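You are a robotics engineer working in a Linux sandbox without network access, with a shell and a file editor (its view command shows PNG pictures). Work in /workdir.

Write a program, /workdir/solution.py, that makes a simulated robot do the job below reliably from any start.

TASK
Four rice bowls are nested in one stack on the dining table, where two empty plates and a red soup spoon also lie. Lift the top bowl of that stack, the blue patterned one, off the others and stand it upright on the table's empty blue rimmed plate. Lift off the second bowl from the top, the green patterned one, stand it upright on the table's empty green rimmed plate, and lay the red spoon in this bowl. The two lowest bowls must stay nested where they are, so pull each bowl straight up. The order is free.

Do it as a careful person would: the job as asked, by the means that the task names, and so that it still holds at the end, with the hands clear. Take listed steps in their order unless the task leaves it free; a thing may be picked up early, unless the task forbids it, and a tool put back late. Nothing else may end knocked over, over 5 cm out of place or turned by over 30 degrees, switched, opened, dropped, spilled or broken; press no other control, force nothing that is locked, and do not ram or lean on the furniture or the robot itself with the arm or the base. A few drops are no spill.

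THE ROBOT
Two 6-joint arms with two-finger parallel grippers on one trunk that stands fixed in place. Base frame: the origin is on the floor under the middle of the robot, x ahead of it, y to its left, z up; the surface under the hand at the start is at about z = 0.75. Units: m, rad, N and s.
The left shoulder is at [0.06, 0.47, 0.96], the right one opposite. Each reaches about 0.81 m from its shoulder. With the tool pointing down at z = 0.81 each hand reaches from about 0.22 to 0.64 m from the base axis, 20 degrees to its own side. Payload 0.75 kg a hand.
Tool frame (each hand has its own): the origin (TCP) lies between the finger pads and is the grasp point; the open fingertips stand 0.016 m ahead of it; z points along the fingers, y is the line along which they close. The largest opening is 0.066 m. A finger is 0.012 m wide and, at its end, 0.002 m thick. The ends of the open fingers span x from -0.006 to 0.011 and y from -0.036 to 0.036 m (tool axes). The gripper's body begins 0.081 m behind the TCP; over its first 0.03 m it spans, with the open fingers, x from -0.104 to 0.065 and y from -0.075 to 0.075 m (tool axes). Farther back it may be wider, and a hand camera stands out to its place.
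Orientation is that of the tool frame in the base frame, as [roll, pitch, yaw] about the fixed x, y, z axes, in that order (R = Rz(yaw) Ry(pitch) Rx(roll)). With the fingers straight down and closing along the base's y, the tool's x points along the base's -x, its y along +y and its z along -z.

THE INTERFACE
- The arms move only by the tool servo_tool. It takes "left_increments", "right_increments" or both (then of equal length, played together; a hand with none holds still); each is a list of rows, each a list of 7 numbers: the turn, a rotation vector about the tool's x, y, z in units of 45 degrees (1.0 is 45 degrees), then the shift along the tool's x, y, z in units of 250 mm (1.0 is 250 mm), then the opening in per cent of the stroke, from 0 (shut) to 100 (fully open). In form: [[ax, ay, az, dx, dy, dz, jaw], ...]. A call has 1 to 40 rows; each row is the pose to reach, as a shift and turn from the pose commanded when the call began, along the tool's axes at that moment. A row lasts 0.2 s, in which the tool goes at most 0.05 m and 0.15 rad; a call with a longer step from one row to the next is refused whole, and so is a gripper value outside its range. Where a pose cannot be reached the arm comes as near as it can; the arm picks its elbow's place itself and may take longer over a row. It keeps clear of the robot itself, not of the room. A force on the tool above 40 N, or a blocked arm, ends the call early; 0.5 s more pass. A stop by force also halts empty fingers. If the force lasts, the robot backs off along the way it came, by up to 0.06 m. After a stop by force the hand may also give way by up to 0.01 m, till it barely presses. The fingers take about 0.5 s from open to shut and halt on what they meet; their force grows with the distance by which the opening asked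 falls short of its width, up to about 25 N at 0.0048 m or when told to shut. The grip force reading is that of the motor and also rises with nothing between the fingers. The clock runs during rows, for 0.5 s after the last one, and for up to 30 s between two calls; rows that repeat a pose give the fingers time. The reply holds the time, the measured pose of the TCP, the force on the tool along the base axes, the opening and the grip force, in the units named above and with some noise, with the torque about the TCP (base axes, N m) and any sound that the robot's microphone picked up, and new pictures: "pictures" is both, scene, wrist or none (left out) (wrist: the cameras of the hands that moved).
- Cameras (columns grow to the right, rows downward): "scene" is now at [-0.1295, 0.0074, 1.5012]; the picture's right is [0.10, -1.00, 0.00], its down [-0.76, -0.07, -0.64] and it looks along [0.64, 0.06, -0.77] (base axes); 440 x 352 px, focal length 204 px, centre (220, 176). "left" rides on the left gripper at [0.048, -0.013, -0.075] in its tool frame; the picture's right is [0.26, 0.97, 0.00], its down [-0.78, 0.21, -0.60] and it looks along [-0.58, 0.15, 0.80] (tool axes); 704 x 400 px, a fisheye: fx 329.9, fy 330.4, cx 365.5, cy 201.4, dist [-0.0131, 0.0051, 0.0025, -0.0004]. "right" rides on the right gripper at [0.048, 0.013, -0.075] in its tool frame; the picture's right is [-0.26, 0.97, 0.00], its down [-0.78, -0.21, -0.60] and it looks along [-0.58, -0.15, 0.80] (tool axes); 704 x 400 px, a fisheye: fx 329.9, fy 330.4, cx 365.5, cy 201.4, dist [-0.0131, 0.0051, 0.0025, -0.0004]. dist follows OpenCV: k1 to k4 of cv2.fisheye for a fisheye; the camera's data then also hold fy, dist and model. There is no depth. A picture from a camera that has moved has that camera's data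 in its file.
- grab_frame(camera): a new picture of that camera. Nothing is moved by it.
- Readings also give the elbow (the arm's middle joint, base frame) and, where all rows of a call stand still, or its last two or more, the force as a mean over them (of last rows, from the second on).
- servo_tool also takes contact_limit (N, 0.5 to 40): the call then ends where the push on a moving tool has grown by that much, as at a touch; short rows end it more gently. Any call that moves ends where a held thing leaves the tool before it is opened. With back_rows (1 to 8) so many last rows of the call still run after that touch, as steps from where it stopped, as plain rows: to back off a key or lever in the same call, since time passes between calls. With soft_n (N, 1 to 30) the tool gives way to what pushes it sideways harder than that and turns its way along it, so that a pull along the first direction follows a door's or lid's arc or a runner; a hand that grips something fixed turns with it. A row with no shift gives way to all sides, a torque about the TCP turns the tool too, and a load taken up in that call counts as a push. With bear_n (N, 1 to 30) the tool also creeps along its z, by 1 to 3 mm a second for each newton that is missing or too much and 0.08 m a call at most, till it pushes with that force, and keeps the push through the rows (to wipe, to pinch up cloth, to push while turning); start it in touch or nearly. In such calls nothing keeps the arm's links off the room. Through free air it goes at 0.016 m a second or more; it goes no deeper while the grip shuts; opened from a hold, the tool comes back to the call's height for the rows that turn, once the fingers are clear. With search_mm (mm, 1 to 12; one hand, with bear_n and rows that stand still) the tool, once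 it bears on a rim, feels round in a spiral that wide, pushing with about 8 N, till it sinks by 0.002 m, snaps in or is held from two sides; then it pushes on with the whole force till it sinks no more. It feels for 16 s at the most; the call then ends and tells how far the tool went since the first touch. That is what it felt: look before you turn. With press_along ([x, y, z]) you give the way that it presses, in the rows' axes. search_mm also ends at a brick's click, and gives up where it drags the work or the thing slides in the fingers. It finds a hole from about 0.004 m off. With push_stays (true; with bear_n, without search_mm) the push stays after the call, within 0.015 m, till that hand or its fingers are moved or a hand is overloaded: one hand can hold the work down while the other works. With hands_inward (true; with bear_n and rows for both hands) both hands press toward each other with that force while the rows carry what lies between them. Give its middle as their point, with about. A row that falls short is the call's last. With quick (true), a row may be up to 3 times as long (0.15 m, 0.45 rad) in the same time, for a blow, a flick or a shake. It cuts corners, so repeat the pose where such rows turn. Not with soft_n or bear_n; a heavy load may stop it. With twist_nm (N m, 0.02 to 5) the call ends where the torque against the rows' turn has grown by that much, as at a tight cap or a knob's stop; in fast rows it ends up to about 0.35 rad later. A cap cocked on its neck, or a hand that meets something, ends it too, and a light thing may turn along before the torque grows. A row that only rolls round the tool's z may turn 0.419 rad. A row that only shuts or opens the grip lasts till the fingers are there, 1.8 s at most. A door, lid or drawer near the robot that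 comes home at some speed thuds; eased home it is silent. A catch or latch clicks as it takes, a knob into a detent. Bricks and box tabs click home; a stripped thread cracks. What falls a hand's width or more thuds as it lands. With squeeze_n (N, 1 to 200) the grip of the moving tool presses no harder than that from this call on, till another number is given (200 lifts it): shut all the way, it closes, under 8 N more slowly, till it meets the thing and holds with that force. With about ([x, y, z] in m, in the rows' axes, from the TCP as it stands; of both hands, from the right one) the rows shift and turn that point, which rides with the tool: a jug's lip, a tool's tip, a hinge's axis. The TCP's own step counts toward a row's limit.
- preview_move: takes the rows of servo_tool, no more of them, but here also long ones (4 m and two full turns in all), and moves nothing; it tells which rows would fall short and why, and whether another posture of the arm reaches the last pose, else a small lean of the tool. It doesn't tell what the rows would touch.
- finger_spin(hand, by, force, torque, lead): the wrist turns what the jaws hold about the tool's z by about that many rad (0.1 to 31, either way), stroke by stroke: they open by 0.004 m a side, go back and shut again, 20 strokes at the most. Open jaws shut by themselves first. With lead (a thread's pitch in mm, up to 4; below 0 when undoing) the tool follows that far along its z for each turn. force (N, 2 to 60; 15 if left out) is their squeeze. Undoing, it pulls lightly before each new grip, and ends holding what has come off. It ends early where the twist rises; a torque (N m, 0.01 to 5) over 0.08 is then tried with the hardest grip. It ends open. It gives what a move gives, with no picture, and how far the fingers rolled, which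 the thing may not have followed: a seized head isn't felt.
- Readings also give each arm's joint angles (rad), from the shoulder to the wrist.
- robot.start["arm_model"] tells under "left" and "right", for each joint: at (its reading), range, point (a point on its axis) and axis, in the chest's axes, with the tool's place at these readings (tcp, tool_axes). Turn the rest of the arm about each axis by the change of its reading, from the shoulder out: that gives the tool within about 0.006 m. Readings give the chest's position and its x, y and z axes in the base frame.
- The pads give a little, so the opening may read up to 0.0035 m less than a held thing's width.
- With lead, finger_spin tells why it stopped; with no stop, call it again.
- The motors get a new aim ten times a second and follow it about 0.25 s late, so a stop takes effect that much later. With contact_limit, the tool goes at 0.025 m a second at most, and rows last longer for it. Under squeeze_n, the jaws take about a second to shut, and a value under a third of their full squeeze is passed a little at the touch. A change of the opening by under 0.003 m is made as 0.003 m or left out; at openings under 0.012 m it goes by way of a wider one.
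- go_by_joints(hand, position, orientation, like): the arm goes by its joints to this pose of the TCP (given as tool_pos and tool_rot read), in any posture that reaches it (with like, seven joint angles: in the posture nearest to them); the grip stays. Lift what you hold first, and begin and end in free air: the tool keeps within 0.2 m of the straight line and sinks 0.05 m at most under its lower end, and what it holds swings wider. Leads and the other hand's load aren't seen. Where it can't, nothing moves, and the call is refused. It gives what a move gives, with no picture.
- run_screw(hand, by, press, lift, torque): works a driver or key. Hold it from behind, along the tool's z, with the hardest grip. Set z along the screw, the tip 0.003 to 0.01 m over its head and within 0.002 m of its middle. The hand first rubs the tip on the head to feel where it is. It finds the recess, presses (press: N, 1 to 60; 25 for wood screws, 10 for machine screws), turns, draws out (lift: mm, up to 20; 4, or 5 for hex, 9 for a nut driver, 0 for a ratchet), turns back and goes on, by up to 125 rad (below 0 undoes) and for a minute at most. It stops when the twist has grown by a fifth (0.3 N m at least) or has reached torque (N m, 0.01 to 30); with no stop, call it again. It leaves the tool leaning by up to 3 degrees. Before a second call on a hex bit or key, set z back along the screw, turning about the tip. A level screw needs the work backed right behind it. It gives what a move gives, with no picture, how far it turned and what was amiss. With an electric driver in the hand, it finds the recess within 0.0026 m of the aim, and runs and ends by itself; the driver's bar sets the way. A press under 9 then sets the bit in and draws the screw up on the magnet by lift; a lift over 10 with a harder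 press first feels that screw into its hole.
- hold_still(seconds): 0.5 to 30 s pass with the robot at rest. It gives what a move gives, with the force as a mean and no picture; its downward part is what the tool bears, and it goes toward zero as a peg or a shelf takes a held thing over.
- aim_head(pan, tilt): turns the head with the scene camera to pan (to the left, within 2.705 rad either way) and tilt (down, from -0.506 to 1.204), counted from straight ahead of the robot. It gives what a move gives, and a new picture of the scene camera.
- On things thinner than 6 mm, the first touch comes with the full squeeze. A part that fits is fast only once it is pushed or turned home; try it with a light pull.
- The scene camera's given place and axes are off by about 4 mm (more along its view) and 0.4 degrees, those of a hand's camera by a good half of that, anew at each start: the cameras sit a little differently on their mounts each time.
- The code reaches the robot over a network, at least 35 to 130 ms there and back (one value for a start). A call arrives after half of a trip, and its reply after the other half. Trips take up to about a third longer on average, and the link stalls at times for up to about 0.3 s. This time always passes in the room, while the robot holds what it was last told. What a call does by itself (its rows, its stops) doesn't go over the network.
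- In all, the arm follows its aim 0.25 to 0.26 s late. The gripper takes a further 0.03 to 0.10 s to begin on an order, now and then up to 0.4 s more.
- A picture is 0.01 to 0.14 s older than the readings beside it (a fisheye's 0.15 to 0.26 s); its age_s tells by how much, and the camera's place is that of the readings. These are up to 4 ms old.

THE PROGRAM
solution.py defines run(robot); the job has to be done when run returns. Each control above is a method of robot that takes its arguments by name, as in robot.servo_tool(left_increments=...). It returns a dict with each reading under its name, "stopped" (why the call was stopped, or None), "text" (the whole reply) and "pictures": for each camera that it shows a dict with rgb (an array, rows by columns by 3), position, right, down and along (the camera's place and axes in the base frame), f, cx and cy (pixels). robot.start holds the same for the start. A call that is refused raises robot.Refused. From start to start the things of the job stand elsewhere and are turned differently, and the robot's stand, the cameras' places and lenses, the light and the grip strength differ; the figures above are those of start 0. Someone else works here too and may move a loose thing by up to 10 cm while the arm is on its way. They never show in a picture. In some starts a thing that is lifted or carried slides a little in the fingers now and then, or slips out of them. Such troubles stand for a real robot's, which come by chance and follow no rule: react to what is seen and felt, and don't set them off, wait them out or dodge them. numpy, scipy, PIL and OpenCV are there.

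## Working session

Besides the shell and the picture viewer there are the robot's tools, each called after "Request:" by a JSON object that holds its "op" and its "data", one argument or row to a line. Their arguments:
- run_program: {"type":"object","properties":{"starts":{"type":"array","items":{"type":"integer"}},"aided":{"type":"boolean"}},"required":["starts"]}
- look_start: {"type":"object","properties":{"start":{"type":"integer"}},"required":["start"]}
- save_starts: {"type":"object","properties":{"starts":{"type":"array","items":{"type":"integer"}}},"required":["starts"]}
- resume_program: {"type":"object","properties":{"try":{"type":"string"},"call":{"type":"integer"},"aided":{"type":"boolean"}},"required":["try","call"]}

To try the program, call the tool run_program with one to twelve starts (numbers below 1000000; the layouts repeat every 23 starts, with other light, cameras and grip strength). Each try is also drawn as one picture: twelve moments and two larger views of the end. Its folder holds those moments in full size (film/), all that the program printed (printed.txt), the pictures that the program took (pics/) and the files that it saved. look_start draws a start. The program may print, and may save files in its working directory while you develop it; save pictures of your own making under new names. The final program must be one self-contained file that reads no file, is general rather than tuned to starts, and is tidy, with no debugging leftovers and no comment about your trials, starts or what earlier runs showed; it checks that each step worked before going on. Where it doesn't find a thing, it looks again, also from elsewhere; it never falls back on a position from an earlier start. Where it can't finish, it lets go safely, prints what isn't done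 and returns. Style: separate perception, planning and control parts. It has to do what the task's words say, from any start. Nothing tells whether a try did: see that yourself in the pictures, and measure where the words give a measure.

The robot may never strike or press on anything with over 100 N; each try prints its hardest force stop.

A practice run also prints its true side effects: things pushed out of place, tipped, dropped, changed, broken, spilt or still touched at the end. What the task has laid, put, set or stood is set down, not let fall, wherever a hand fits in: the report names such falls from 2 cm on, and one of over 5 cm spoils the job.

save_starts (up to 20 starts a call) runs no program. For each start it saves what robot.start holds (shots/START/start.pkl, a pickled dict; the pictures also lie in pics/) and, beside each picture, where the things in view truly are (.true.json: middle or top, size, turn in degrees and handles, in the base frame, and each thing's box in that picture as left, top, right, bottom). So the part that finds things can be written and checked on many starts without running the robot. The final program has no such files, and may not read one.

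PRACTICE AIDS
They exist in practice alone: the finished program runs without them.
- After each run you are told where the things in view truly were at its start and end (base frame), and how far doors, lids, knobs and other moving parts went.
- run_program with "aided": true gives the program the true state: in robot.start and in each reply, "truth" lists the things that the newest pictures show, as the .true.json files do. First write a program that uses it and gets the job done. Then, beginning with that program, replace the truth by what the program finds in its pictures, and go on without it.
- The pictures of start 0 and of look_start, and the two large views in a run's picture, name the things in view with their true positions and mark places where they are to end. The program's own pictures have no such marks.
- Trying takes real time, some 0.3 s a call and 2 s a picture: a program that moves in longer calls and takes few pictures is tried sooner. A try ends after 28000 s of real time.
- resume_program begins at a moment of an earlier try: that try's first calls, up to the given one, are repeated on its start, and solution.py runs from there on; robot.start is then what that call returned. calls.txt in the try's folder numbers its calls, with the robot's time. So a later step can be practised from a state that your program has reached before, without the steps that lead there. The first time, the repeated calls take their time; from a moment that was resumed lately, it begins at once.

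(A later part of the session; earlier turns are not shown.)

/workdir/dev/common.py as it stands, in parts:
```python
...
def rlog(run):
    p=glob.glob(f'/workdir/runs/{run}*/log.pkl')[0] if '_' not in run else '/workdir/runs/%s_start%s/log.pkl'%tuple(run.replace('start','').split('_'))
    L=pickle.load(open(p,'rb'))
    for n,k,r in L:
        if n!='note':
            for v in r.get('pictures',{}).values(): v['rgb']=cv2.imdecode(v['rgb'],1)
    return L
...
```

Request:
{"op": "run_program", "data": {
  "starts": [11,12,15,16,17,18,20,21],
  "aided": true
}}

```text
start 11: the program ran to its end; ended at 219 s after 148 calls; force stops 0; side effects: none; picture: runs/032_start11/film.png
truly, at the start (base frame, m): blue flower rice bowl middle [0.37, 0.01, 0.81], turned 90.0 degrees; blue rimmed side plate middle [0.365, -0.155, 0.761], turned 90.0 degrees; green flower rice bowl middle [0.37, 0.01, 0.789], turned 90.0 degrees; green rimmed side plate middle [0.365, 0.18, 0.761], turned 90.0 degrees; melamine soup spoon middle [0.512, 0.08, 0.763], turned 75.0 degrees; red blessing rice bowl middle [0.37, 0.01, 0.8], turned 90.0 degrees; brown blessing rice bowl middle [0.37, 0.01, 0.779], turned 90.0 degrees; china soup spoon middle [0.378, -0.26, 0.763], turned -180.0 degrees; gas can lock lever middle [0.557, -0.082, 0.803], slid to 0.0 (shut 0.0, open 0.025); cassette stove knob middle [0.559, -0.14, 0.79], turned to 0.0 degrees (shut 0.0, open 160.0); green sauce dish middle [0.5, -0.29, 0.76], turned 90.0 degrees; red lacquer chopstick middle [0.42, 0.296, 0.753], turned -180.0 degrees; red lacquer chopstick middle [0.42, 0.31, 0.753], turned -180.0 degrees; stove gas cartridge middle [0.705, -0.142, 0.855], turned -90.0 degrees; clay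 hot pot middle [0.7, 0.02, 0.89], turned -180.0 degrees
truly, at the end (base frame, m): blue flower rice bowl middle [0.364, -0.161, 0.784], turned 89.0 degrees; blue rimmed side plate middle [0.365, -0.155, 0.761], turned 90.0 degrees; green flower rice bowl middle [0.364, 0.183, 0.784], turned 89.0 degrees; green rimmed side plate middle [0.365, 0.18, 0.761], turned 90.0 degrees; melamine soup spoon middle [0.528, 0.077, 0.755], turned 86.0 degrees; red blessing rice bowl middle [0.367, 0.007, 0.789], turned 90.0 degrees; brown blessing rice bowl middle [0.367, 0.007, 0.779], turned 90.0 degrees; china soup spoon middle [0.378, -0.26, 0.763], turned -180.0 degrees; red lacquer chopstick middle [0.42, 0.31, 0.753], turned -180.0 degrees; red lacquer chopstick middle [0.42, 0.296, 0.753], turned -180.0 degrees; bamboo chopstick middle [0.42, -0.49, 0.753], turned -180.0 degrees; bamboo chopstick middle [0.42, -0.504, 0.753], turned -180.0 degrees; green sauce dish middle [0.5, -0.29, 0.76], turned 90.0 degrees; china soup spoon middle [0.378, 0.54, 0.763], turned -180.0 degrees; brown sauce dish middle [0.5, 0.51, 0.76], turned 90.0 degrees; cassette stove knob middle [0.559, -0.14, 0.79], turned to 0.0 degrees (shut 0.0, open 160.0)
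truly, parts that move: gas can lock lever slides from 0 (shut) to 25 (open) mm: 0 at the start, 0 to 0 on the way, 0 at the end; cassette stove knob turns from 0 (shut) to 160 (open) degrees: 0 at the start, 0 to 0 on the way, 0 at the end
Note: from the top the bowls are blue, red, green, brown; the red one is lifted aside and then nested in the lowest one.
Spoon: the red spoon is not to be seen.
Spoon: the red spoon is not to be seen.
Not done: the red spoon in the green bowl.

start 12: the program ran to its end; ended at 269 s after 203 calls; force stops 0; side effects: none; picture: runs/032_start12/film.png
truly, at the start (base frame, m): blue flower rice bowl middle [0.42, 0.01, 0.81], turned 90.0 degrees; blue rimmed side plate middle [0.499, -0.142, 0.761], turned 2.0 degrees; green flower rice bowl middle [0.42, 0.01, 0.789], turned 90.0 degrees; green rimmed side plate middle [0.415, 0.18, 0.761], turned 90.0 degrees; melamine soup spoon middle [0.596, 0.201, 0.763], turned -27.0 degrees; red blessing rice bowl middle [0.42, 0.01, 0.8], turned 90.0 degrees; brown blessing rice bowl middle [0.42, 0.01, 0.779], turned 90.0 degrees; china soup spoon middle [0.428, -0.26, 0.763], turned -180.0 degrees; gas can lock lever middle [0.607, -0.082, 0.803], slid to 0.0 (shut 0.0, open 0.025); cassette stove knob middle [0.609, -0.14, 0.79], turned to 0.0 degrees (shut 0.0, open 160.0); red lacquer chopstick middle [0.47, 0.296, 0.753], turned -180.0 degrees; red lacquer chopstick middle [0.47, 0.31, 0.753], turned -180.0 degrees; green sauce dish middle [0.55, -0.29, 0.76], turned 90.0 degrees; clay hot pot middle [0.75, 0.02, 0.89], turned 180.0 degrees; stove gas cartridge middle [0.755, -0.142, 0.855], turned -90.0 degrees
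truly, at the end (base frame, m): blue flower rice bowl middle [0.506, -0.141, 0.784], turned 90.0 degrees; blue rimmed side plate middle [0.499, -0.142, 0.761], turned 2.0 degrees; green flower rice bowl middle [0.415, 0.182, 0.784], turned 90.0 degrees; green rimmed side plate middle [0.415, 0.18, 0.761], turned 90.0 degrees; melamine soup spoon middle [0.437, 0.167, 0.796], turned -32.0 degrees; red blessing rice bowl middle [0.506, -0.141, 0.794], turned 90.0 degrees; brown blessing rice bowl middle [0.415, 0.011, 0.779], turned 89.0 degrees; china soup spoon middle [0.428, -0.26, 0.763], turned -180.0 degrees; red lacquer chopstick middle [0.47, 0.31, 0.753], turned -180.0 degrees; red lacquer chopstick middle [0.47, 0.296, 0.753], turned -180.0 degrees; bamboo chopstick middle [0.47, -0.49, 0.753], turned -180.0 degrees; bamboo chopstick middle [0.47, -0.504, 0.753], turned -180.0 degrees; green sauce dish middle [0.55, -0.29, 0.76], turned 90.0 degrees; china soup spoon middle [0.428, 0.54, 0.763], turned -180.0 degrees; brown sauce dish middle [0.55, 0.51, 0.76], turned 90.0 degrees; cassette stove knob middle [0.609, -0.14, 0.79], turned to 0.0 degrees (shut 0.0, open 160.0)
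truly, parts that move: gas can lock lever slides from 0 (shut) to 25 (open) mm: 0 at the start, 0 to 0 on the way, 0 at the end; cassette stove knob turns from 0 (shut) to 160 (open) degrees: 0 at the start, 0 to 0 on the way, 0 at the end
Note: from the top the bowls are blue, red, green, brown; the red one is lifted aside and then nested in the lowest one.
Stopped: a dish is no longer to be seen.
Not done: the bowl that was lifted aside nested in the stack again.

start 15: the program ran to its end; ended at 201 s after 139 calls; force stops 0; side effects: none; picture: runs/032_start15/film.png
truly, at the start (base frame, m): blue flower rice bowl middle [0.47, 0.01, 0.81], turned 90.0 degrees; blue rimmed side plate middle [0.465, -0.155, 0.761], turned 90.0 degrees; green flower rice bowl middle [0.47, 0.01, 0.789], turned 90.0 degrees; green rimmed side plate middle [0.465, 0.18, 0.761], turned 90.0 degrees; melamine soup spoon middle [0.63, 0.219, 0.763], turned 23.0 degrees; red blessing rice bowl middle [0.47, 0.01, 0.8], turned 90.0 degrees; brown blessing rice bowl middle [0.47, 0.01, 0.779], turned 90.0 degrees; red lacquer chopstick middle [0.52, 0.296, 0.753], turned -180.0 degrees; red lacquer chopstick middle [0.52, 0.31, 0.753], turned -180.0 degrees; china soup spoon middle [0.478, -0.26, 0.763], turned -180.0 degrees; gas can lock lever middle [0.657, -0.082, 0.803], slid to 0.0 (shut 0.0, open 0.025); cassette stove knob middle [0.659, -0.14, 0.79], turned to 0.0 degrees (shut 0.0, open 160.0); green sauce dish middle [0.6, -0.29, 0.76], turned 90.0 degrees
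truly, at the end (base frame, m): blue flower rice bowl middle [0.463, -0.162, 0.784], turned 90.0 degrees; blue rimmed side plate middle [0.465, -0.155, 0.761], turned 90.0 degrees; green flower rice bowl middle [0.467, 0.185, 0.784], turned 90.0 degrees; green rimmed side plate middle [0.465, 0.18, 0.761], turned 90.0 degrees; melamine soup spoon middle [0.487, 0.203, 0.796], turned 38.0 degrees; red blessing rice bowl middle [0.464, 0.008, 0.789], turned 90.0 degrees; brown blessing rice bowl middle [0.464, 0.008, 0.779], turned 90.0 degrees; china soup spoon middle [0.478, -0.26, 0.763], turned -180.0 degrees; red lacquer chopstick middle [0.52, 0.31, 0.753], turned -180.0 degrees; red lacquer chopstick middle [0.52, 0.296, 0.753], turned -180.0 degrees; bamboo chopstick middle [0.52, -0.49, 0.753], turned -180.0 degrees; bamboo chopstick middle [0.52, -0.504, 0.753], turned -180.0 degrees; china soup spoon middle [0.478, 0.54, 0.763], turned -180.0 degrees; green sauce dish middle [0.6, -0.29, 0.76], turned 90.0 degrees; brown sauce dish middle [0.6, 0.51, 0.76], turned 90.0 degrees
truly, parts that move: gas can lock lever slides from 0 (shut) to 25 (open) mm: 0 at the start, 0 to 0 on the way, 0 at the end; cassette stove knob turns from 0 (shut) to 160 (open) degrees: 0 at the start, 0 to 0 on the way, 0 at the end
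Note: from the top the bowls are blue, red, green, brown; the red one is lifted aside and then nested in the lowest one.

start 16: the program ran to its end; ended at 186 s after 136 calls; force stops 0; side effects: none; picture: runs/032_start16/film.png
truly, at the start (base frame, m): blue flower rice bowl middle [0.42, 0.01, 0.81], turned 90.0 degrees; blue rimmed side plate middle [0.415, -0.155, 0.761], turned 90.0 degrees; green flower rice bowl middle [0.42, 0.01, 0.789], turned 90.0 degrees; green rimmed side plate middle [0.415, 0.18, 0.761], turned 90.0 degrees; melamine soup spoon middle [0.53, 0.083, 0.763], turned -81.0 degrees; red blessing rice bowl middle [0.42, 0.01, 0.8], turned 90.0 degrees; brown blessing rice bowl middle [0.42, 0.01, 0.779], turned 90.0 degrees; china soup spoon middle [0.428, -0.26, 0.763], turned -180.0 degrees; red lacquer chopstick middle [0.47, 0.296, 0.753], turned -180.0 degrees; red lacquer chopstick middle [0.47, 0.31, 0.753], turned -180.0 degrees; gas can lock lever middle [0.607, -0.082, 0.803], slid to 0.0 (shut 0.0, open 0.025); cassette stove knob middle [0.609, -0.14, 0.79], turned to 0.0 degrees (shut 0.0, open 160.0)
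truly, at the end (base frame, m): blue flower rice bowl middle [0.417, -0.16, 0.784], turned 89.0 degrees; blue rimmed side plate middle [0.415, -0.155, 0.761], turned 90.0 degrees; green flower rice bowl middle [0.416, 0.18, 0.784], turned 89.0 degrees; green rimmed side plate middle [0.415, 0.18, 0.761], turned 90.0 degrees; melamine soup spoon middle [0.416, 0.154, 0.795], turned -87.0 degrees; red blessing rice bowl middle [0.416, 0.006, 0.789], turned 90.0 degrees; brown blessing rice bowl middle [0.416, 0.006, 0.779], turned 89.0 degrees; china soup spoon middle [0.428, -0.26, 0.763], turned -180.0 degrees; red lacquer chopstick middle [0.47, 0.31, 0.753], turned -180.0 degrees; red lacquer chopstick middle [0.47, 0.296, 0.753], turned -180.0 degrees; bamboo chopstick middle [0.47, -0.49, 0.753], turned -180.0 degrees; bamboo chopstick middle [0.47, -0.504, 0.753], turned -180.0 degrees; china soup spoon middle [0.428, 0.54, 0.763], turned -180.0 degrees; green sauce dish middle [0.55, -0.29, 0.76], turned 90.0 degrees; brown sauce dish middle [0.55, 0.51, 0.76], turned 90.0 degrees; cassette stove knob middle [0.609, -0.14, 0.79], turned to 0.0 degrees (shut 0.0, open 160.0)
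truly, parts that move: gas can lock lever slides from 0 (shut) to 25 (open) mm: 0 at the start, 0 to 0 on the way, 0 at the end; cassette stove knob turns from 0 (shut) to 160 (open) degrees: 0 at the start, 0 to 0 on the way, 0 at the end
Note: from the top the bowls are blue, red, green, brown; the red one is lifted aside and then nested in the lowest one.

start 17: the program ran to its end; ended at 198 s after 138 calls; force stops 0; side effects: none; picture: runs/032_start17/film.png
truly, at the start (base frame, m): blue flower rice bowl middle [0.37, 0.01, 0.81], turned 90.0 degrees; blue rimmed side plate middle [0.365, -0.155, 0.761], turned 90.0 degrees; green flower rice bowl middle [0.37, 0.01, 0.789], turned 90.0 degrees; green rimmed side plate middle [0.365, 0.18, 0.761], turned 90.0 degrees; melamine soup spoon middle [0.497, -0.01, 0.763], turned -58.0 degrees; red blessing rice bowl middle [0.37, 0.01, 0.8], turned 90.0 degrees; brown blessing rice bowl middle [0.37, 0.01, 0.779], turned 90.0 degrees; china soup spoon middle [0.378, -0.26, 0.763], turned -180.0 degrees; gas can lock lever middle [0.557, -0.082, 0.803], slid to 0.0 (shut 0.0, open 0.025); cassette stove knob middle [0.559, -0.14, 0.79], turned to 0.0 degrees (shut 0.0, open 160.0); red lacquer chopstick middle [0.42, 0.296, 0.753], turned -180.0 degrees; green sauce dish middle [0.5, -0.29, 0.76], turned 90.0 degrees; red lacquer chopstick middle [0.42, 0.31, 0.753], turned -180.0 degrees; stove gas cartridge middle [0.705, -0.142, 0.855], turned -90.0 degrees; clay hot pot middle [0.7, 0.02, 0.89], turned -180.0 degrees; cassette stove middle [0.7, -0.02, 0.802], turned -90.0 degrees
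truly, at the end (base frame, m): blue flower rice bowl middle [0.362, -0.16, 0.784], turned 90.0 degrees; blue rimmed side plate middle [0.365, -0.155, 0.761], turned 90.0 degrees; green flower rice bowl middle [0.364, 0.179, 0.784], turned 90.0 degrees; green rimmed side plate middle [0.365, 0.18, 0.761], turned 90.0 degrees; melamine soup spoon middle [0.383, 0.161, 0.795], turned -44.0 degrees; red blessing rice bowl middle [0.364, 0.007, 0.789], turned 91.0 degrees; brown blessing rice bowl middle [0.364, 0.007, 0.779], turned 91.0 degrees; china soup spoon middle [0.378, -0.26, 0.763], turned -180.0 degrees; red lacquer chopstick middle [0.42, 0.31, 0.753], turned -180.0 degrees; red lacquer chopstick middle [0.42, 0.296, 0.753], turned -180.0 degrees; bamboo chopstick middle [0.42, -0.49, 0.753], turned -180.0 degrees; bamboo chopstick middle [0.42, -0.504, 0.753], turned -180.0 degrees; green sauce dish middle [0.5, -0.29, 0.76], turned 90.0 degrees; china soup spoon middle [0.378, 0.54, 0.763], turned -180.0 degrees; brown sauce dish middle [0.5, 0.51, 0.76], turned 90.0 degrees; soy sauce cap middle [0.65, -0.52, 0.905], turned 110.0 degrees
truly, parts that move: gas can lock lever slides from 0 (shut) to 25 (open) mm: 0 at the start, 0 to 0 on the way, 0 at the end; cassette stove knob turns from 0 (shut) to 160 (open) degrees: 0 at the start, 0 to 0 on the way, 0 at the end
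Note: from the top the bowls are blue, red, green, brown; the red one is lifted aside and then nested in the lowest one.

start 18: the program ran to its end; ended at 388 s after 252 calls; force stops 5, the hardest at 40 N; side effects: none; picture: runs/032_start18/film.png
truly, at the start (base frame, m): blue flower rice bowl middle [0.37, 0.01, 0.81], turned 89.0 degrees; blue rimmed side plate middle [0.365, -0.155, 0.761], turned 90.0 degrees; green flower rice bowl middle [0.37, 0.01, 0.789], turned 90.0 degrees; green rimmed side plate middle [0.361, 0.183, 0.761], turned -99.0 degrees; melamine soup spoon middle [0.489, -0.058, 0.763], turned -95.0 degrees; red blessing rice bowl middle [0.37, 0.01, 0.8], turned 90.0 degrees; brown blessing rice bowl middle [0.37, 0.01, 0.779], turned 90.0 degrees; red lacquer chopstick middle [0.42, 0.296, 0.753], turned -180.0 degrees; red lacquer chopstick middle [0.42, 0.31, 0.753], turned -180.0 degrees; china soup spoon middle [0.378, -0.26, 0.763], turned -180.0 degrees; gas can lock lever middle [0.557, -0.082, 0.803], slid to 0.0 (shut 0.0, open 0.025); cassette stove knob middle [0.559, -0.14, 0.79], turned to 0.0 degrees (shut 0.0, open 160.0); clay hot pot middle [0.7, 0.02, 0.89], turned 180.0 degrees; green sauce dish middle [0.5, -0.29, 0.76], turned 90.0 degrees; brown sauce dish middle [0.5, 0.51, 0.76], turned 90.0 degrees; china soup spoon middle [0.378, 0.54, 0.763], turned -180.0 degrees
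truly, at the end (base frame, m): blue flower rice bowl middle [0.364, -0.156, 0.784], turned 88.0 degrees; blue rimmed side plate middle [0.365, -0.155, 0.761], turned 90.0 degrees; green flower rice bowl middle [0.362, 0.178, 0.784], turned 84.0 degrees; green rimmed side plate middle [0.361, 0.183, 0.761], turned -99.0 degrees; melamine soup spoon middle [0.355, 0.15, 0.797], turned -99.0 degrees; red blessing rice bowl middle [0.366, 0.007, 0.789], turned 90.0 degrees; brown blessing rice bowl middle [0.366, 0.007, 0.779], turned 90.0 degrees; red lacquer chopstick middle [0.42, 0.31, 0.753], turned -180.0 degrees; china soup spoon middle [0.378, -0.26, 0.763], turned -180.0 degrees; red lacquer chopstick middle [0.42, 0.296, 0.753], turned -180.0 degrees; bamboo chopstick middle [0.42, -0.49, 0.753], turned -180.0 degrees; bamboo chopstick middle [0.42, -0.504, 0.753], turned -180.0 degrees; green sauce dish middle [0.5, -0.29, 0.76], turned 90.0 degrees; china soup spoon middle [0.378, 0.54, 0.763], turned -180.0 degrees; brown sauce dish middle [0.5, 0.51, 0.76], turned 90.0 degrees; soy sauce cap middle [0.65, -0.52, 0.905], turned 110.0 degrees
truly, parts that move: gas can lock lever slides from 0 (shut) to 25 (open) mm: 0 at the start, 0 to 0 on the way, 0 at the end; cassette stove knob turns from 0 (shut) to 160 (open) degrees: 0 at the start, 0 to 0.2 on the way, 0.1 at the end
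Note: from the top the bowls are blue, red, green, brown; the red one is lifted aside and then nested in the lowest one.
Trouble: the right arm was stopped: stopped in row 6 (right hand): the force on the tool passed its limit at 40 N (the readings are from after the stop); the commanded pose is now the measured one; the spoon is looked for again.
Trouble: the right arm was stopped: stopped in row 4 (right hand): the force on the tool passed its limit at 40 N (the readings are from after the stop); the commanded pose is now the measured one; the spoon is looked for again.
Trouble: the right arm was stopped: stopped in row 6 (right hand): the force on the tool passed its limit at 40 N (the readings are from after the stop); the commanded pose is now the measured one; the spoon is looked for again.
Trouble: the right arm was stopped: stopped in row 4 (right hand): the force on the tool passed its limit at 40 N (the readings are from after the stop); the commanded pose is now the measured one; the spoon is looked for again.
Trouble: the right arm was stopped: stopped in row 4 (right hand): the force on the tool passed its limit at 40 N (the readings are from after the stop); the commanded pose is now the measured one; the spoon is looked for again.
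Spoon: the spoon does not get into the green bowl.
Trouble: the right hand lost its hold; the spoon is looked for again.

start 20: the program ran to its end; ended at 253 s after 172 calls; force stops 0; side effects: none; picture: runs/032_start20/film.png
truly, at the start (base frame, m): blue flower rice bowl middle [0.37, 0.01, 0.81], turned 89.0 degrees; blue rimmed side plate middle [0.365, -0.155, 0.761], turned 90.0 degrees; green flower rice bowl middle [0.37, 0.01, 0.789], turned 90.0 degrees; green rimmed side plate middle [0.417, 0.167, 0.761], turned -90.0 degrees; melamine soup spoon middle [0.535, 0.074, 0.763], turned 89.0 degrees; red blessing rice bowl middle [0.37, 0.01, 0.8], turned 90.0 degrees; brown blessing rice bowl middle [0.37, 0.01, 0.779], turned 90.0 degrees; gas can lock lever middle [0.557, -0.082, 0.803], slid to 0.0 (shut 0.0, open 0.025); china soup spoon middle [0.378, -0.26, 0.763], turned -180.0 degrees; cassette stove knob middle [0.559, -0.14, 0.79], turned to 0.0 degrees (shut 0.0, open 160.0); red lacquer chopstick middle [0.42, 0.296, 0.753], turned -180.0 degrees; red lacquer chopstick middle [0.42, 0.31, 0.753], turned -180.0 degrees; green sauce dish middle [0.5, -0.29, 0.76], turned 90.0 degrees; clay hot pot middle [0.7, 0.02, 0.89], turned 180.0 degrees; stove gas cartridge middle [0.705, -0.142, 0.855], turned -90.0 degrees; cassette stove middle [0.7, -0.02, 0.802], turned -90.0 degrees
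truly, at the end (base frame, m): blue flower rice bowl middle [0.369, -0.154, 0.784], turned 89.0 degrees; blue rimmed side plate middle [0.365, -0.155, 0.761], turned 90.0 degrees; green flower rice bowl middle [0.417, 0.17, 0.784], turned 89.0 degrees; green rimmed side plate middle [0.417, 0.167, 0.761], turned -90.0 degrees; melamine soup spoon middle [0.436, 0.187, 0.795], turned 45.0 degrees; red blessing rice bowl middle [0.36, 0.018, 0.789], turned 90.0 degrees; brown blessing rice bowl middle [0.36, 0.018, 0.779], turned 90.0 degrees; red lacquer chopstick middle [0.42, 0.31, 0.753], turned -180.0 degrees; china soup spoon middle [0.378, -0.26, 0.763], turned -180.0 degrees; red lacquer chopstick middle [0.42, 0.296, 0.753], turned -180.0 degrees; bamboo chopstick middle [0.42, -0.49, 0.753], turned -180.0 degrees; bamboo chopstick middle [0.42, -0.504, 0.753], turned -180.0 degrees; green sauce dish middle [0.5, -0.29, 0.76], turned 90.0 degrees; china soup spoon middle [0.378, 0.54, 0.763], turned -180.0 degrees; brown sauce dish middle [0.5, 0.51, 0.76], turned 90.0 degrees; soy sauce cap middle [0.65, -0.52, 0.905], turned 110.0 degrees
truly, parts that move: gas can lock lever slides from 0 (shut) to 25 (open) mm: 0 at the start, 0 to 0 on the way, 0 at the end; cassette stove knob turns from 0 (shut) to 160 (open) degrees: 0 at the start, 0 to 0 on the way, 0 at the end
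Note: from the top the bowls are blue, red, green, brown; the red one is lifted aside and then nested in the lowest one.
Trouble: the left hand lost its hold; the bowl is looked for and taken again.

start 21: the program ran to its end; ended at 215 s after 150 calls; force stops 0; side effects: none; picture: runs/032_start21/film.png
truly, at the start (base frame, m): blue flower rice bowl middle [0.42, 0.01, 0.81], turned 90.0 degrees; blue rimmed side plate middle [0.415, -0.155, 0.761], turned 90.0 degrees; green flower rice bowl middle [0.42, 0.01, 0.789], turned 90.0 degrees; green rimmed side plate middle [0.415, 0.18, 0.761], turned 90.0 degrees; melamine soup spoon middle [0.57, 0.126, 0.763], turned 81.0 degrees; red blessing rice bowl middle [0.42, 0.01, 0.8], turned 90.0 degrees; brown blessing rice bowl middle [0.42, 0.01, 0.779], turned 90.0 degrees; china soup spoon middle [0.428, -0.26, 0.763], turned -180.0 degrees; gas can lock lever middle [0.607, -0.082, 0.803], slid to 0.0 (shut 0.0, open 0.025); cassette stove knob middle [0.609, -0.14, 0.79], turned to 0.0 degrees (shut 0.0, open 160.0); red lacquer chopstick middle [0.47, 0.296, 0.753], turned -180.0 degrees; red lacquer chopstick middle [0.47, 0.31, 0.753], turned -180.0 degrees; green sauce dish middle [0.55, -0.29, 0.76], turned 90.0 degrees
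truly, at the end (base frame, m): blue flower rice bowl middle [0.416, -0.161, 0.784], turned 91.0 degrees; blue rimmed side plate middle [0.415, -0.155, 0.761], turned 90.0 degrees; green flower rice bowl middle [0.413, 0.183, 0.784], turned 90.0 degrees; green rimmed side plate middle [0.415, 0.18, 0.761], turned 90.0 degrees; melamine soup spoon middle [0.431, 0.202, 0.795], turned 47.0 degrees; red blessing rice bowl middle [0.415, 0.01, 0.789], turned 91.0 degrees; brown blessing rice bowl middle [0.415, 0.01, 0.779], turned 91.0 degrees; china soup spoon middle [0.428, -0.26, 0.763], turned -180.0 degrees; red lacquer chopstick middle [0.47, 0.31, 0.753], turned -180.0 degrees; red lacquer chopstick middle [0.47, 0.296, 0.753], turned -180.0 degrees; bamboo chopstick middle [0.47, -0.49, 0.753], turned -180.0 degrees; bamboo chopstick middle [0.47, -0.504, 0.753], turned -180.0 degrees; china soup spoon middle [0.428, 0.54, 0.763], turned -180.0 degrees; green sauce dish middle [0.55, -0.29, 0.76], turned 90.0 degrees; brown sauce dish middle [0.55, 0.51, 0.76], turned 90.0 degrees; cassette stove knob middle [0.609, -0.14, 0.79], turned to 0.0 degrees (shut 0.0, open 160.0)
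truly, parts that move: gas can lock lever slides from 0 (shut) to 25 (open) mm: 0 at the start, 0 to 0 on the way, 0 at the end; cassette stove knob turns from 0 (shut) to 160 (open) degrees: 0 at the start, 0 to 0 on the way, 0 at the end
Note: from the top the bowls are blue, red, green, brown; the red one is lifted aside and then nested in the lowest one.
```

```bash
cd /workdir; cat dev/show.py dev/pic.py; python3 dev/show.py 032_11 | cut -c1-220 | sed -n '1,200p' | grep -n -v "look" | tail -60
```

```text
from common import *
import sys
def show(run,lo=0,hi=9999,only=None):
    L=rlog(run)
    for i,(n,k,r) in enumerate(L):
        if not lo<=i<=hi: continue
        if n=='note' and (not only or k[0] in only):
            if k[0]=='look': s=f"d {r['d'][:3]*1e3} {np.degrees(r['d'][3:])} {r['sup']} {'' if r['ok'] else 'LOST'}"
            elif k[0]=='held': s=f"d {r['d'][:3]*1e3} {np.degrees(r['d'][3:])} {r['sup']} tilt {np.degrees(r['tilt']):.1f}"
            else: s=' '.join(f'{a} {np.round(np.array(b)*1e3,1) if a in ("err","opening","p") else b}' for a,b in r.items() if a not in('shot','top'))
            print(i,*k,' '.join(s.split()))
        elif n!='note' and r.get('stopped'): print(i,n,'t %.1f'%r['time'],'STOP',r['stopped'])
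if __name__=='__main__': show(sys.argv[1],*map(int,sys.argv[2:4]))
from common import *
import sys
src(0,1,2,3)
def frame(L,i):
    """picture at or before log index i, with the fitted dishes of the following look note"""
    j=i
    while L[j][0]=='note' or not L[j][2].get('pictures'): j-=1
    pic=list(L[j][2]['pictures'].values())[0]; im=pic['rgb'].copy()
    if L[i][0]=='note' and 'dishes' in L[i][2]:
        r=L[i][2]; shot=Shot(pic,Pose(*r['shot']))
        for p,R,rims in r['dishes']:
            for q in shot.project(Pose(p,R).to_outer(circle(*rims[-1],40))): cv2.circle(im,tuple(int(v) for v in np.clip(np.round(q*8),-9e4,9e4)),10,(255,0,255),-1,cv2.LINE_AA,3)
    return im
if __name__=='__main__':
    ims=[];lab=[]
    for a in sys.argv[3:]:
        run,idx=a.split(':'); L=rlog(run)
        for i in idx.split(','): ims.append(frame(L,int(i))); lab.append(run+':'+i)
    sheet(ims,int(sys.argv[1]),scale=float(sys.argv[2]),labels=lab)
2:7 plate green 
4:13 plate blue 
6:19 bands ['blue', 'red', 'green', 'brown'] 
11:34 pinch err [-0.3 0.3 0.7]
12:37 shut err [ 0.3 0.5 -0.7] opening 2.6
13:39 carry yaw 0
15:45 set err [0.7 1.9 1.4]
17:53 rests sup (81, 81) err [ 0.3 -0.3 41.7]
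22:67 pinch err [-0.3 -1.6 -0.6]
23:70 shut err [ 0.2 -0.4 -0.6] opening 2.6
24:72 carry yaw 0
26:78 set err [-0. 1.6 2.1]
28:86 rests sup (93, 93) err [0. 0. 0.]
30:89 spoon q (np.float64(0.75), 96, 96) p [510.9 84.9 750. ] yaw 76 err [0. 0. 0.]
31:90 plan left cost 0.76
33:96 spoon q (np.float64(0.92), 86, 86) p [511.5 82.6 750. ] yaw 76 err [-0.1 -0.1 0.3]
35:100 spoon q (np.float64(0.86), 67, 67) p [511.1 81.9 750. ] yaw 76 err [-0.1 -0.3 -0.4]
37:104 spoon q (np.float64(0.89), 70, 71) p [510.8 80.8 750. ] yaw 76 err [-0.1 -0.3 0. ]
38:107 spoon at err [-1.4 2.1 -2.7]
39:110 spoon shut err [0.1 3.6 0.3] opening 1.9
41:116 spoon q None p 0.0 yaw 0 err [0. 0. 0.]
43:121 spoon q None p 0.0 yaw 0 err [0. 0. 0.]
45:125 spoon q None p 0.0 yaw 0 err [0. 0. 0.]
47:130 spoon q None p 0.0 yaw 0 err [0. 0. 0.]
49:134 spoon q None p 0.0 yaw 0 err [0. 0. 0.]
54:150 pinch err [-0.6 -0.6 -0.9]
55:153 shut err [-0.6 -1.9 -0.7] opening 2.6
56:155 carry yaw 0
58:161 set err [0.4 1.1 0.2]
60:169 rests sup (80, 80) err [ 0.7 1.8 41.7]
62:173 red area area 0
64:176 spoon q None p 0.0 yaw 0 err [0. 0. 0.]
66:180 spoon q None p 0.0 yaw 0 err [0. 0. 0.]
68:184 spoon q None p 0.0 yaw 0 err [0. 0. 0.]
70:189 spoon q None p 0.0 yaw 0 err [0. 0. 0.]
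72:193 spoon q None p 0.0 yaw 0 err [0. 0. 0.]
77:208 pinch err [-0.7 -0.4 1.2]
78:211 shut err [-0.2 -0.8 0.8] opening 2.6
79:213 carry yaw 0
81:219 set err [0.1 1.7 2.4]
83:227 rests sup (124, 125) err [0. 0. 0.]
85:231 rests sup (77, 77) err [-0.2 -5.5 41.7]
```

View /workdir/runs/032_start11/film.png

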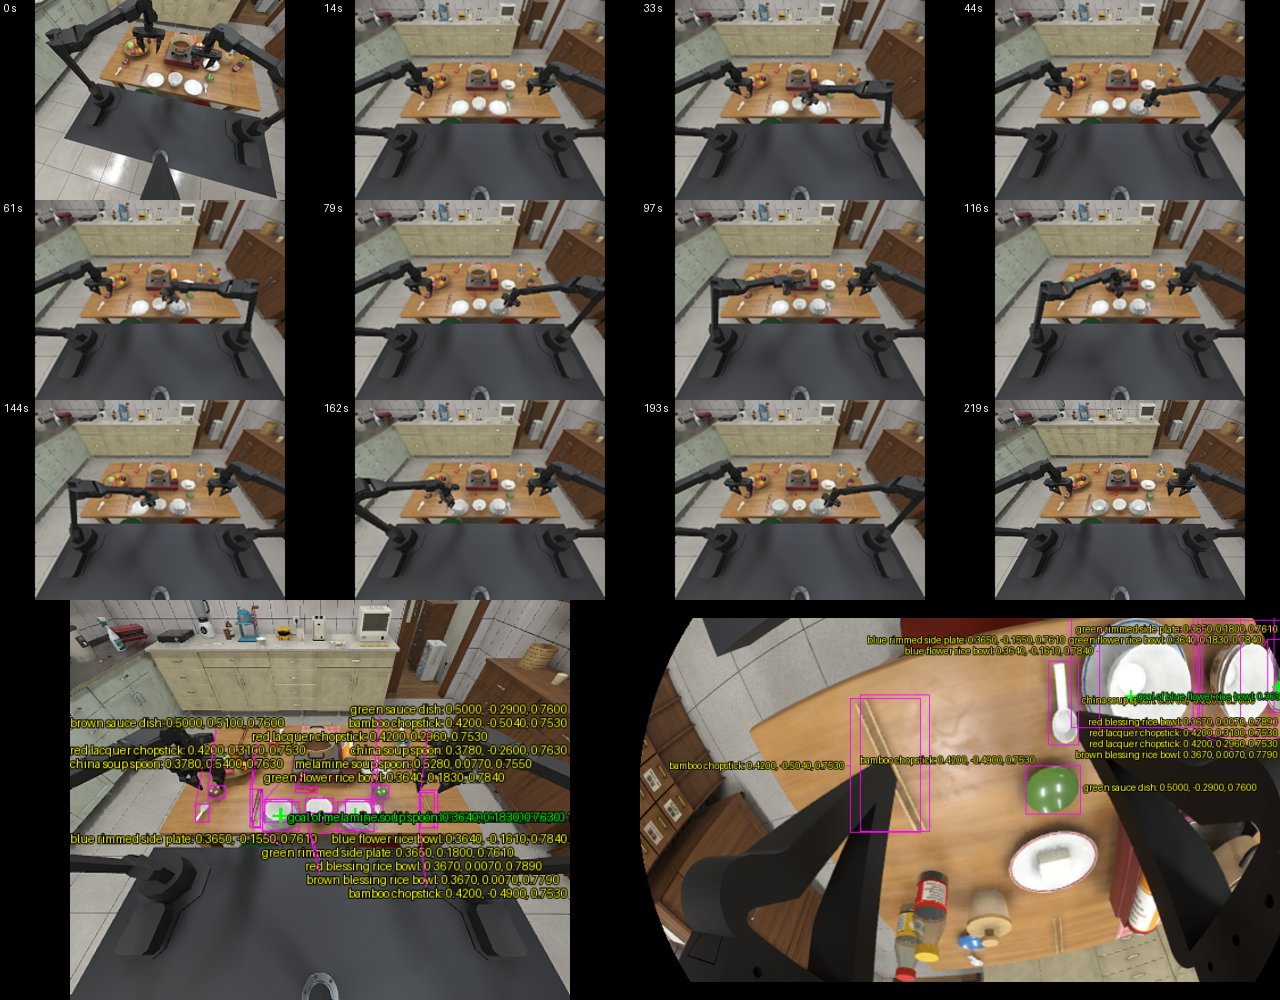

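```bash
cd /workdir; cd dev; python3 pic.py 2 0.9 032_11:100,104,116,121,125,176; python3 - <<'E'
from common import *
L=rlog('032_11')
for i in range(100,122):
    n,k,r=L[i]
    if n=='note': continue
    t=[t for t in r.get('truth',[]) if t['name'].startswith('melamine')]
    print(i,n,r.get('left_opening'),r.get('left_tool_pos'),r.get('left_tool_rot'),[(x['centre'],x['yaw'],x['tilt'],x['size']) for x in t])
E
```

```text
101 servo_tool 0.0499 [0.4943, 0.0719, 0.7991] [2.704, -0.093, 1.234] [([0.512, 0.08, 0.763], 75.0, 0, [0.105, 0.028, 0.025])]
102 grab_frame None None None [([0.512, 0.08, 0.763], 75.0, 0, [0.105, 0.028, 0.025])]
105 servo_tool 0.032 [0.5011, 0.069, 0.7843] [2.704, -0.091, 1.236] [([0.512, 0.08, 0.763], 75.0, 0, [0.105, 0.028, 0.025])]
106 servo_tool 0.0323 [0.5067, 0.0673, 0.7758] [2.696, -0.092, 1.227] [([0.512, 0.08, 0.763], 75.0, 0, [0.105, 0.028, 0.025])]
108 servo_tool 0.0202 [0.5077, 0.0675, 0.7734] [2.693, -0.098, 1.225] [([0.512, 0.08, 0.763], 75.0, 0, [0.105, 0.028, 0.025])]
109 servo_tool 0.0019 [0.5095, 0.0682, 0.7737] [2.69, -0.091, 1.23] [([0.516, 0.08, 0.768], 88.0, 69, [0.105, 0.028, 0.025])]
111 servo_tool 0.0314 [0.5121, 0.0676, 0.7757] [2.681, -0.089, 1.23] [([0.528, 0.077, 0.755], 86.0, 172, [0.105, 0.028, 0.025])]
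112 servo_tool 0.0317 [0.4922, 0.0739, 0.791] [2.718, -0.103, 1.227] [([0.528, 0.077, 0.755], 86.0, 172, [0.105, 0.028, 0.025])]
113 servo_tool 0.0317 [0.4683, 0.0757, 0.867] [2.695, -0.096, 1.241] [([0.528, 0.077, 0.755], 86.0, 172, [0.105, 0.028, 0.025])]
114 grab_frame None None None [([0.528, 0.077, 0.755], 86.0, 172, [0.105, 0.028, 0.025])]
117 servo_tool 0.0317 [0.47, 0.0746, 0.914] [2.689, -0.1, 1.245] [([0.528, 0.077, 0.755], 86.0, 172, [0.105, 0.028, 0.025])]
118 servo_tool 0.0659 [0.3526, 0.0223, 0.953] [3.086, 0.038, 2.068] [([0.528, 0.077, 0.755], 86.0, 172, [0.105, 0.028, 0.025])]
119 grab_frame None None None [([0.528, 0.077, 0.755], 86.0, 172, [0.105, 0.028, 0.025])]
```

View /workdir/dev/v.png

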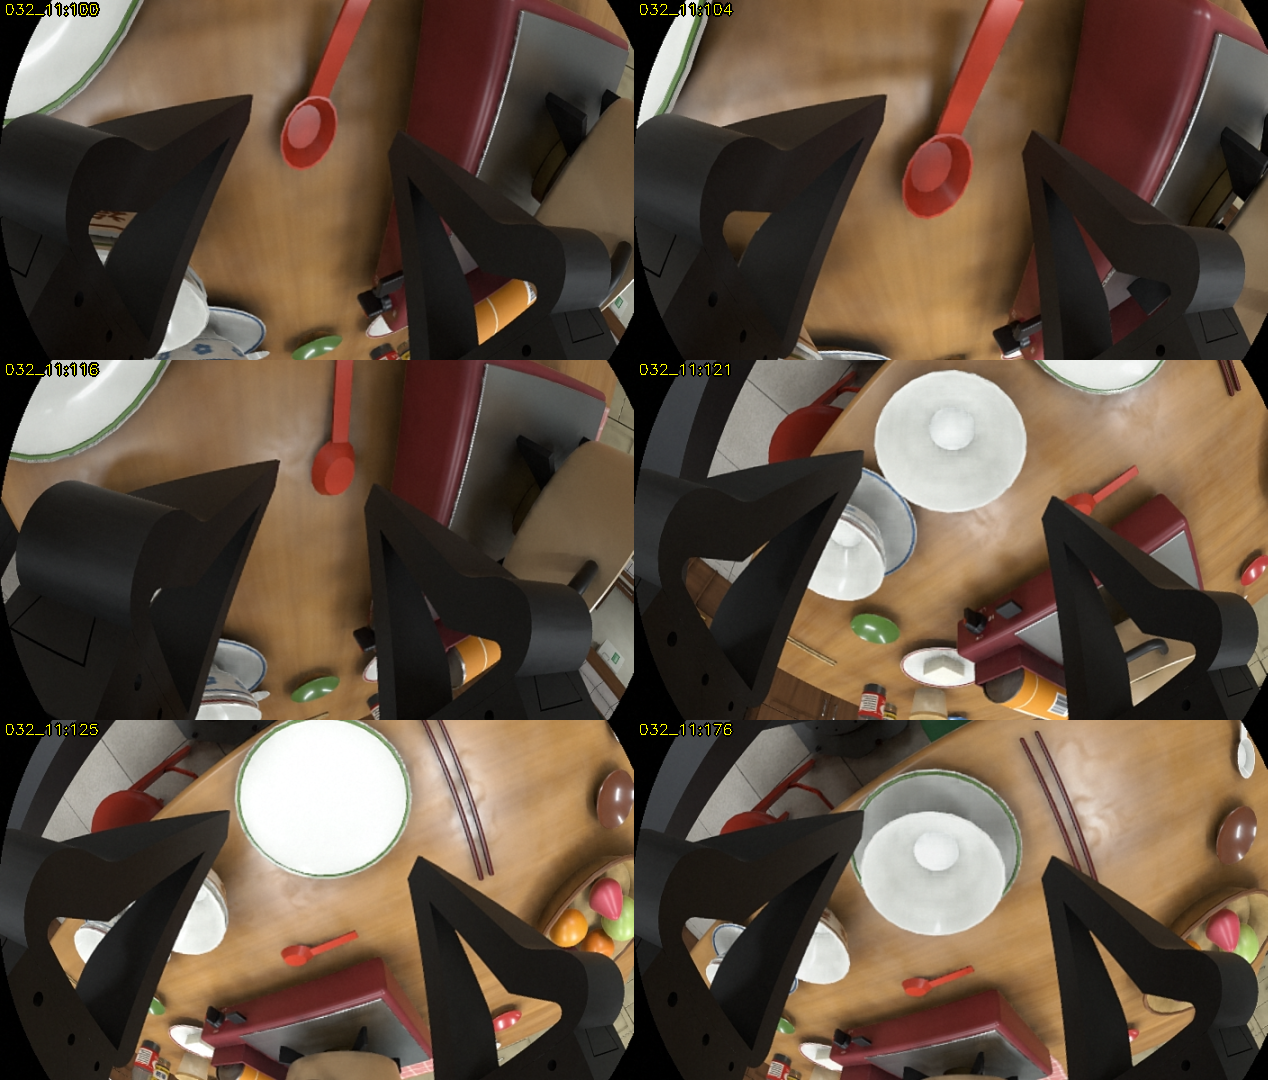

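```bash
cd /workdir/dev; python3 show.py 032_18 86 400 | cut -c1-170 | grep -v " look " | head -90; python3 - <<'E'
from common import *
L=rlog('032_18')
for i,(n,k,r) in enumerate(L):
    if n!='note' and r.get('stopped'):
        print(i,r.get('right_opening'),r.get('right_tool_pos'),r.get('right_tool_rot'),r.get('right_wrist_force'))
print([ (t['name'],t['centre'],t.get('size'),t.get('foot_top_z')) for i,(n,k,r) in enumerate(L[100:104]) if n!='note' for t in r.get('truth',[]) if 'stove' in t['name'] or 'pot' in t['name'] or 'lever' in t['name']][:6])
E
```

```text
86 rests sup (95, 97) err [0. 0. 0.]
89 spoon q (np.float64(0.82), 95, 96) p [487.3 -55.7 750. ] yaw -93 err [0.1 0.1 0. ]
90 plan right cost 0.71
94 spoon q (np.float64(0.93), 91, 96) p [487.2 -53.9 750. ] yaw -94 err [-0.1 0.3 -0.5]
98 spoon q None p 0.0 yaw 0 err [0. 0. 0.]
102 spoon q None p 0.0 yaw 0 err [0. 0. 0.]
107 spoon q (np.float64(0.82), 96, 96) p [ 523.3 -139.6 750. ] yaw -94 err [ 0.3 -0. -0.1]
108 plan right cost 0.91
112 spoon q (np.float64(0.89), 81, 82) p [ 522.9 -136.9 750. ] yaw -94 err [ 0.3 -0.3 2.1]
116 spoon q (np.float64(0.92), 75, 89) p [ 523.6 -134.9 750. ] yaw -94 err [0. 0.3 0.9]
117 servo_tool t 111.0 STOP stopped in row 6 (right hand): the force on the tool passed its limit at 40 N (the readings are from after the stop); the commanded pose is no
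123 red area area 0
126 spoon q (np.float64(0.7), 67, 69) p [ 522.3 -137.6 750. ] yaw -95 err [-0. -0. 0.]
127 plan right cost 0.9
131 spoon q (np.float64(0.88), 79, 81) p [ 523.5 -135. 750. ] yaw -94 err [0. 0.1 0.9]
135 spoon q (np.float64(0.92), 79, 87) p [ 523.7 -133.7 750. ] yaw -94 err [-0.1 0.3 0.1]
139 spoon q (np.float64(0.92), 67, 87) p [ 525.5 -129.4 750. ] yaw -94 err [0.5 0.4 1.9]
140 servo_tool t 128.6 STOP stopped in row 4 (right hand): the force on the tool passed its limit at 40 N (the readings are from after the stop); the commanded pose is no
147 red area area 0
150 spoon q (np.float64(0.65), 66, 66) p [ 522.7 -136.7 750. ] yaw -95 err [0. 0. 0.]
151 plan right cost 0.9
155 spoon q (np.float64(0.88), 81, 82) p [ 523.7 -134.1 750. ] yaw -94 err [0. 0. 0.8]
159 spoon q (np.float64(0.91), 74, 81) p [ 523.4 -133.2 750. ] yaw -94 err [-0.3 0.4 -0.4]
163 spoon q (np.float64(0.83), 67, 75) p [ 523. -133. 750.] yaw -94 err [-0.5 0.6 -0.6]
164 servo_tool t 148.3 STOP stopped in row 6 (right hand): the force on the tool passed its limit at 40 N (the readings are from after the stop); the commanded pose is no
171 red area area 0
174 spoon q (np.float64(0.66), 66, 66) p [ 522.8 -136.6 750. ] yaw -95 err [-0. -0. 0.]
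175 plan right cost 0.9
179 spoon q (np.float64(0.89), 81, 81) p [ 523.3 -133.6 750. ] yaw -94 err [-0. 0.2 0.5]
183 spoon q (np.float64(0.93), 77, 83) p [ 522.8 -132.5 750. ] yaw -94 err [-0.3 0.6 -0.5]
187 spoon q (np.float64(0.83), 66, 73) p [ 522.8 -131.9 750. ] yaw -94 err [-0.3 0.5 -0.2]
188 servo_tool t 167.8 STOP stopped in row 4 (right hand): the force on the tool passed its limit at 40 N (the readings are from after the stop); the commanded pose is no
195 red area area 0
198 spoon q (np.float64(0.67), 66, 66) p [ 522.1 -136.2 750. ] yaw -95 err [-0. -0. 0.]
199 plan right cost 0.9
203 spoon q (np.float64(0.91), 86, 86) p [ 523.1 -133.1 750. ] yaw -95 err [0. 0.1 0.6]
207 spoon q (np.float64(0.92), 76, 82) p [ 522.4 -132.4 750. ] yaw -94 err [-0.4 0.6 -0.9]
211 spoon q (np.float64(0.91), 66, 91) p [ 523.9 -128.6 750. ] yaw -95 err [0.5 0.3 1.9]
212 servo_tool t 187.1 STOP stopped in row 4 (right hand): the force on the tool passed its limit at 40 N (the readings are from after the stop); the commanded pose is no
219 red area area 0
235 pinch err [-2.4 0.6 -0.2]
238 shut err [-1.5 -1.6 -0.2] opening 2.6
240 carry yaw 0
246 set err [ 0.1 -2.4 0.8]
254 rests sup (82, 82) err [-0.7 -1.5 41.7]
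258 red area area 0
261 spoon q (np.float64(0.91), 96, 96) p [ 522.1 -139.5 750. ] yaw -95 err [ 0. -0. 0.1]
262 plan right cost 1.41
268 spoon q (np.float64(0.84), 88, 91) p [ 523.6 -139.1 750. ] yaw -95 err [-0.1 1.8 -0.8]
272 spoon q (np.float64(0.89), 84, 87) p [ 523.4 -142.4 750. ] yaw -96 err [-0.2 -0.1 -0.9]
276 spoon q (np.float64(0.82), 84, 85) p [ 527.2 -137.7 750. ] yaw -95 err [0.3 0.6 0.2]
279 spoon at err [-2.1 -2. -0.8]
282 spoon shut err [-2.3 -2.2 -0.2] opening 10.7
284 servo_tool t 267.8 STOP stopped in row 5 (right hand): the held thing left the tool; the commanded pose is now the measured one
290 red area area 0
293 spoon q (np.float64(0.63), 68, 68) p [ 495.2 -197.8 750. ] yaw -111 err [ 0. 0. -0.]
294 plan right cost 0.83
298 spoon q (np.float64(1.0), 95, 96) p [ 499.1 -194.9 750. ] yaw -110 err [-0.1 0.2 -0.3]
302 spoon q (np.float64(0.92), 88, 88) p [ 500.4 -192.8 750. ] yaw -110 err [ 0. 0.4 -0.3]
306 spoon q (np.float64(0.89), 82, 85) p [ 500.5 -193.1 750. ] yaw -109 err [-0.5 0.1 -0.6]
309 spoon at err [-1. -2. -1.9]
312 spoon shut err [-2.1 -1.1 -0.1] opening 10.7
322 lay err [3.8 1.7 4.9]
330 search 
337 red area area 652
352 pinch err [-1.5 0.1 -0.6]
355 shut err [-1.7 0.6 -1. ] opening 3.0
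357 carry yaw -1
363 set err [1. 1.8 7.7]
372 rests sup (128, 128) err [0. 0. 0.]
376 rests sup (81, 81) err [-0.4 28. 41.7]
390 pinch err [-2.1 0.4 -0.1]
393 shut err [-1.1 0.8 -0.2] opening 3.0
395 carry yaw 1
117 0.0485 [0.521, -0.1516, 0.805] [-3.056, 0.159, -1.637] [9.0, 5.7, 4.1]
140 0.0314 [0.5323, -0.1525, 0.8048] [-2.995, 0.105, -1.644] [10.8, 8.2, 4.4]
164 0.0318 [0.5348, -0.1478, 0.8153] [-2.974, 0.124, -1.63] [12.5, 8.4, 1.2]
188 0.0314 [0.5325, -0.1469, 0.8158] [-2.986, 0.124, -1.632] [13.6, 9.4, 3.3]
212 0.0307 [0.5327, -0.1522, 0.8051] [-3.002, 0.105, -1.653] [11.5, 8.0, 6.1]
284 0.0 [0.5047, -0.2109, 0.8414] [-3.1, 0.822, -1.827] [-4.1, 0.1, -0.1]
[('gas can lock lever', [0.557, -0.082, 0.803], None, None), ('cassette stove knob', [0.559, -0.14, 0.79], None, None), ('stove gas cartridge', [0.705, -0.142, 0.855], [0.066, 0.18, 0.063], [0.824, 0.887]), ('clay hot pot', [0.7, 0.02, 0.89], [0.27, 0.19, 0.075], [0.852, 0.927]), ('cassette stove', [0.7, -0.02, 0.802], [0.33, 0.26, 0.104], [0.75, 0.854]), ('gas can lock lever', [0.557, -0.082, 0.803], None, None)]
```

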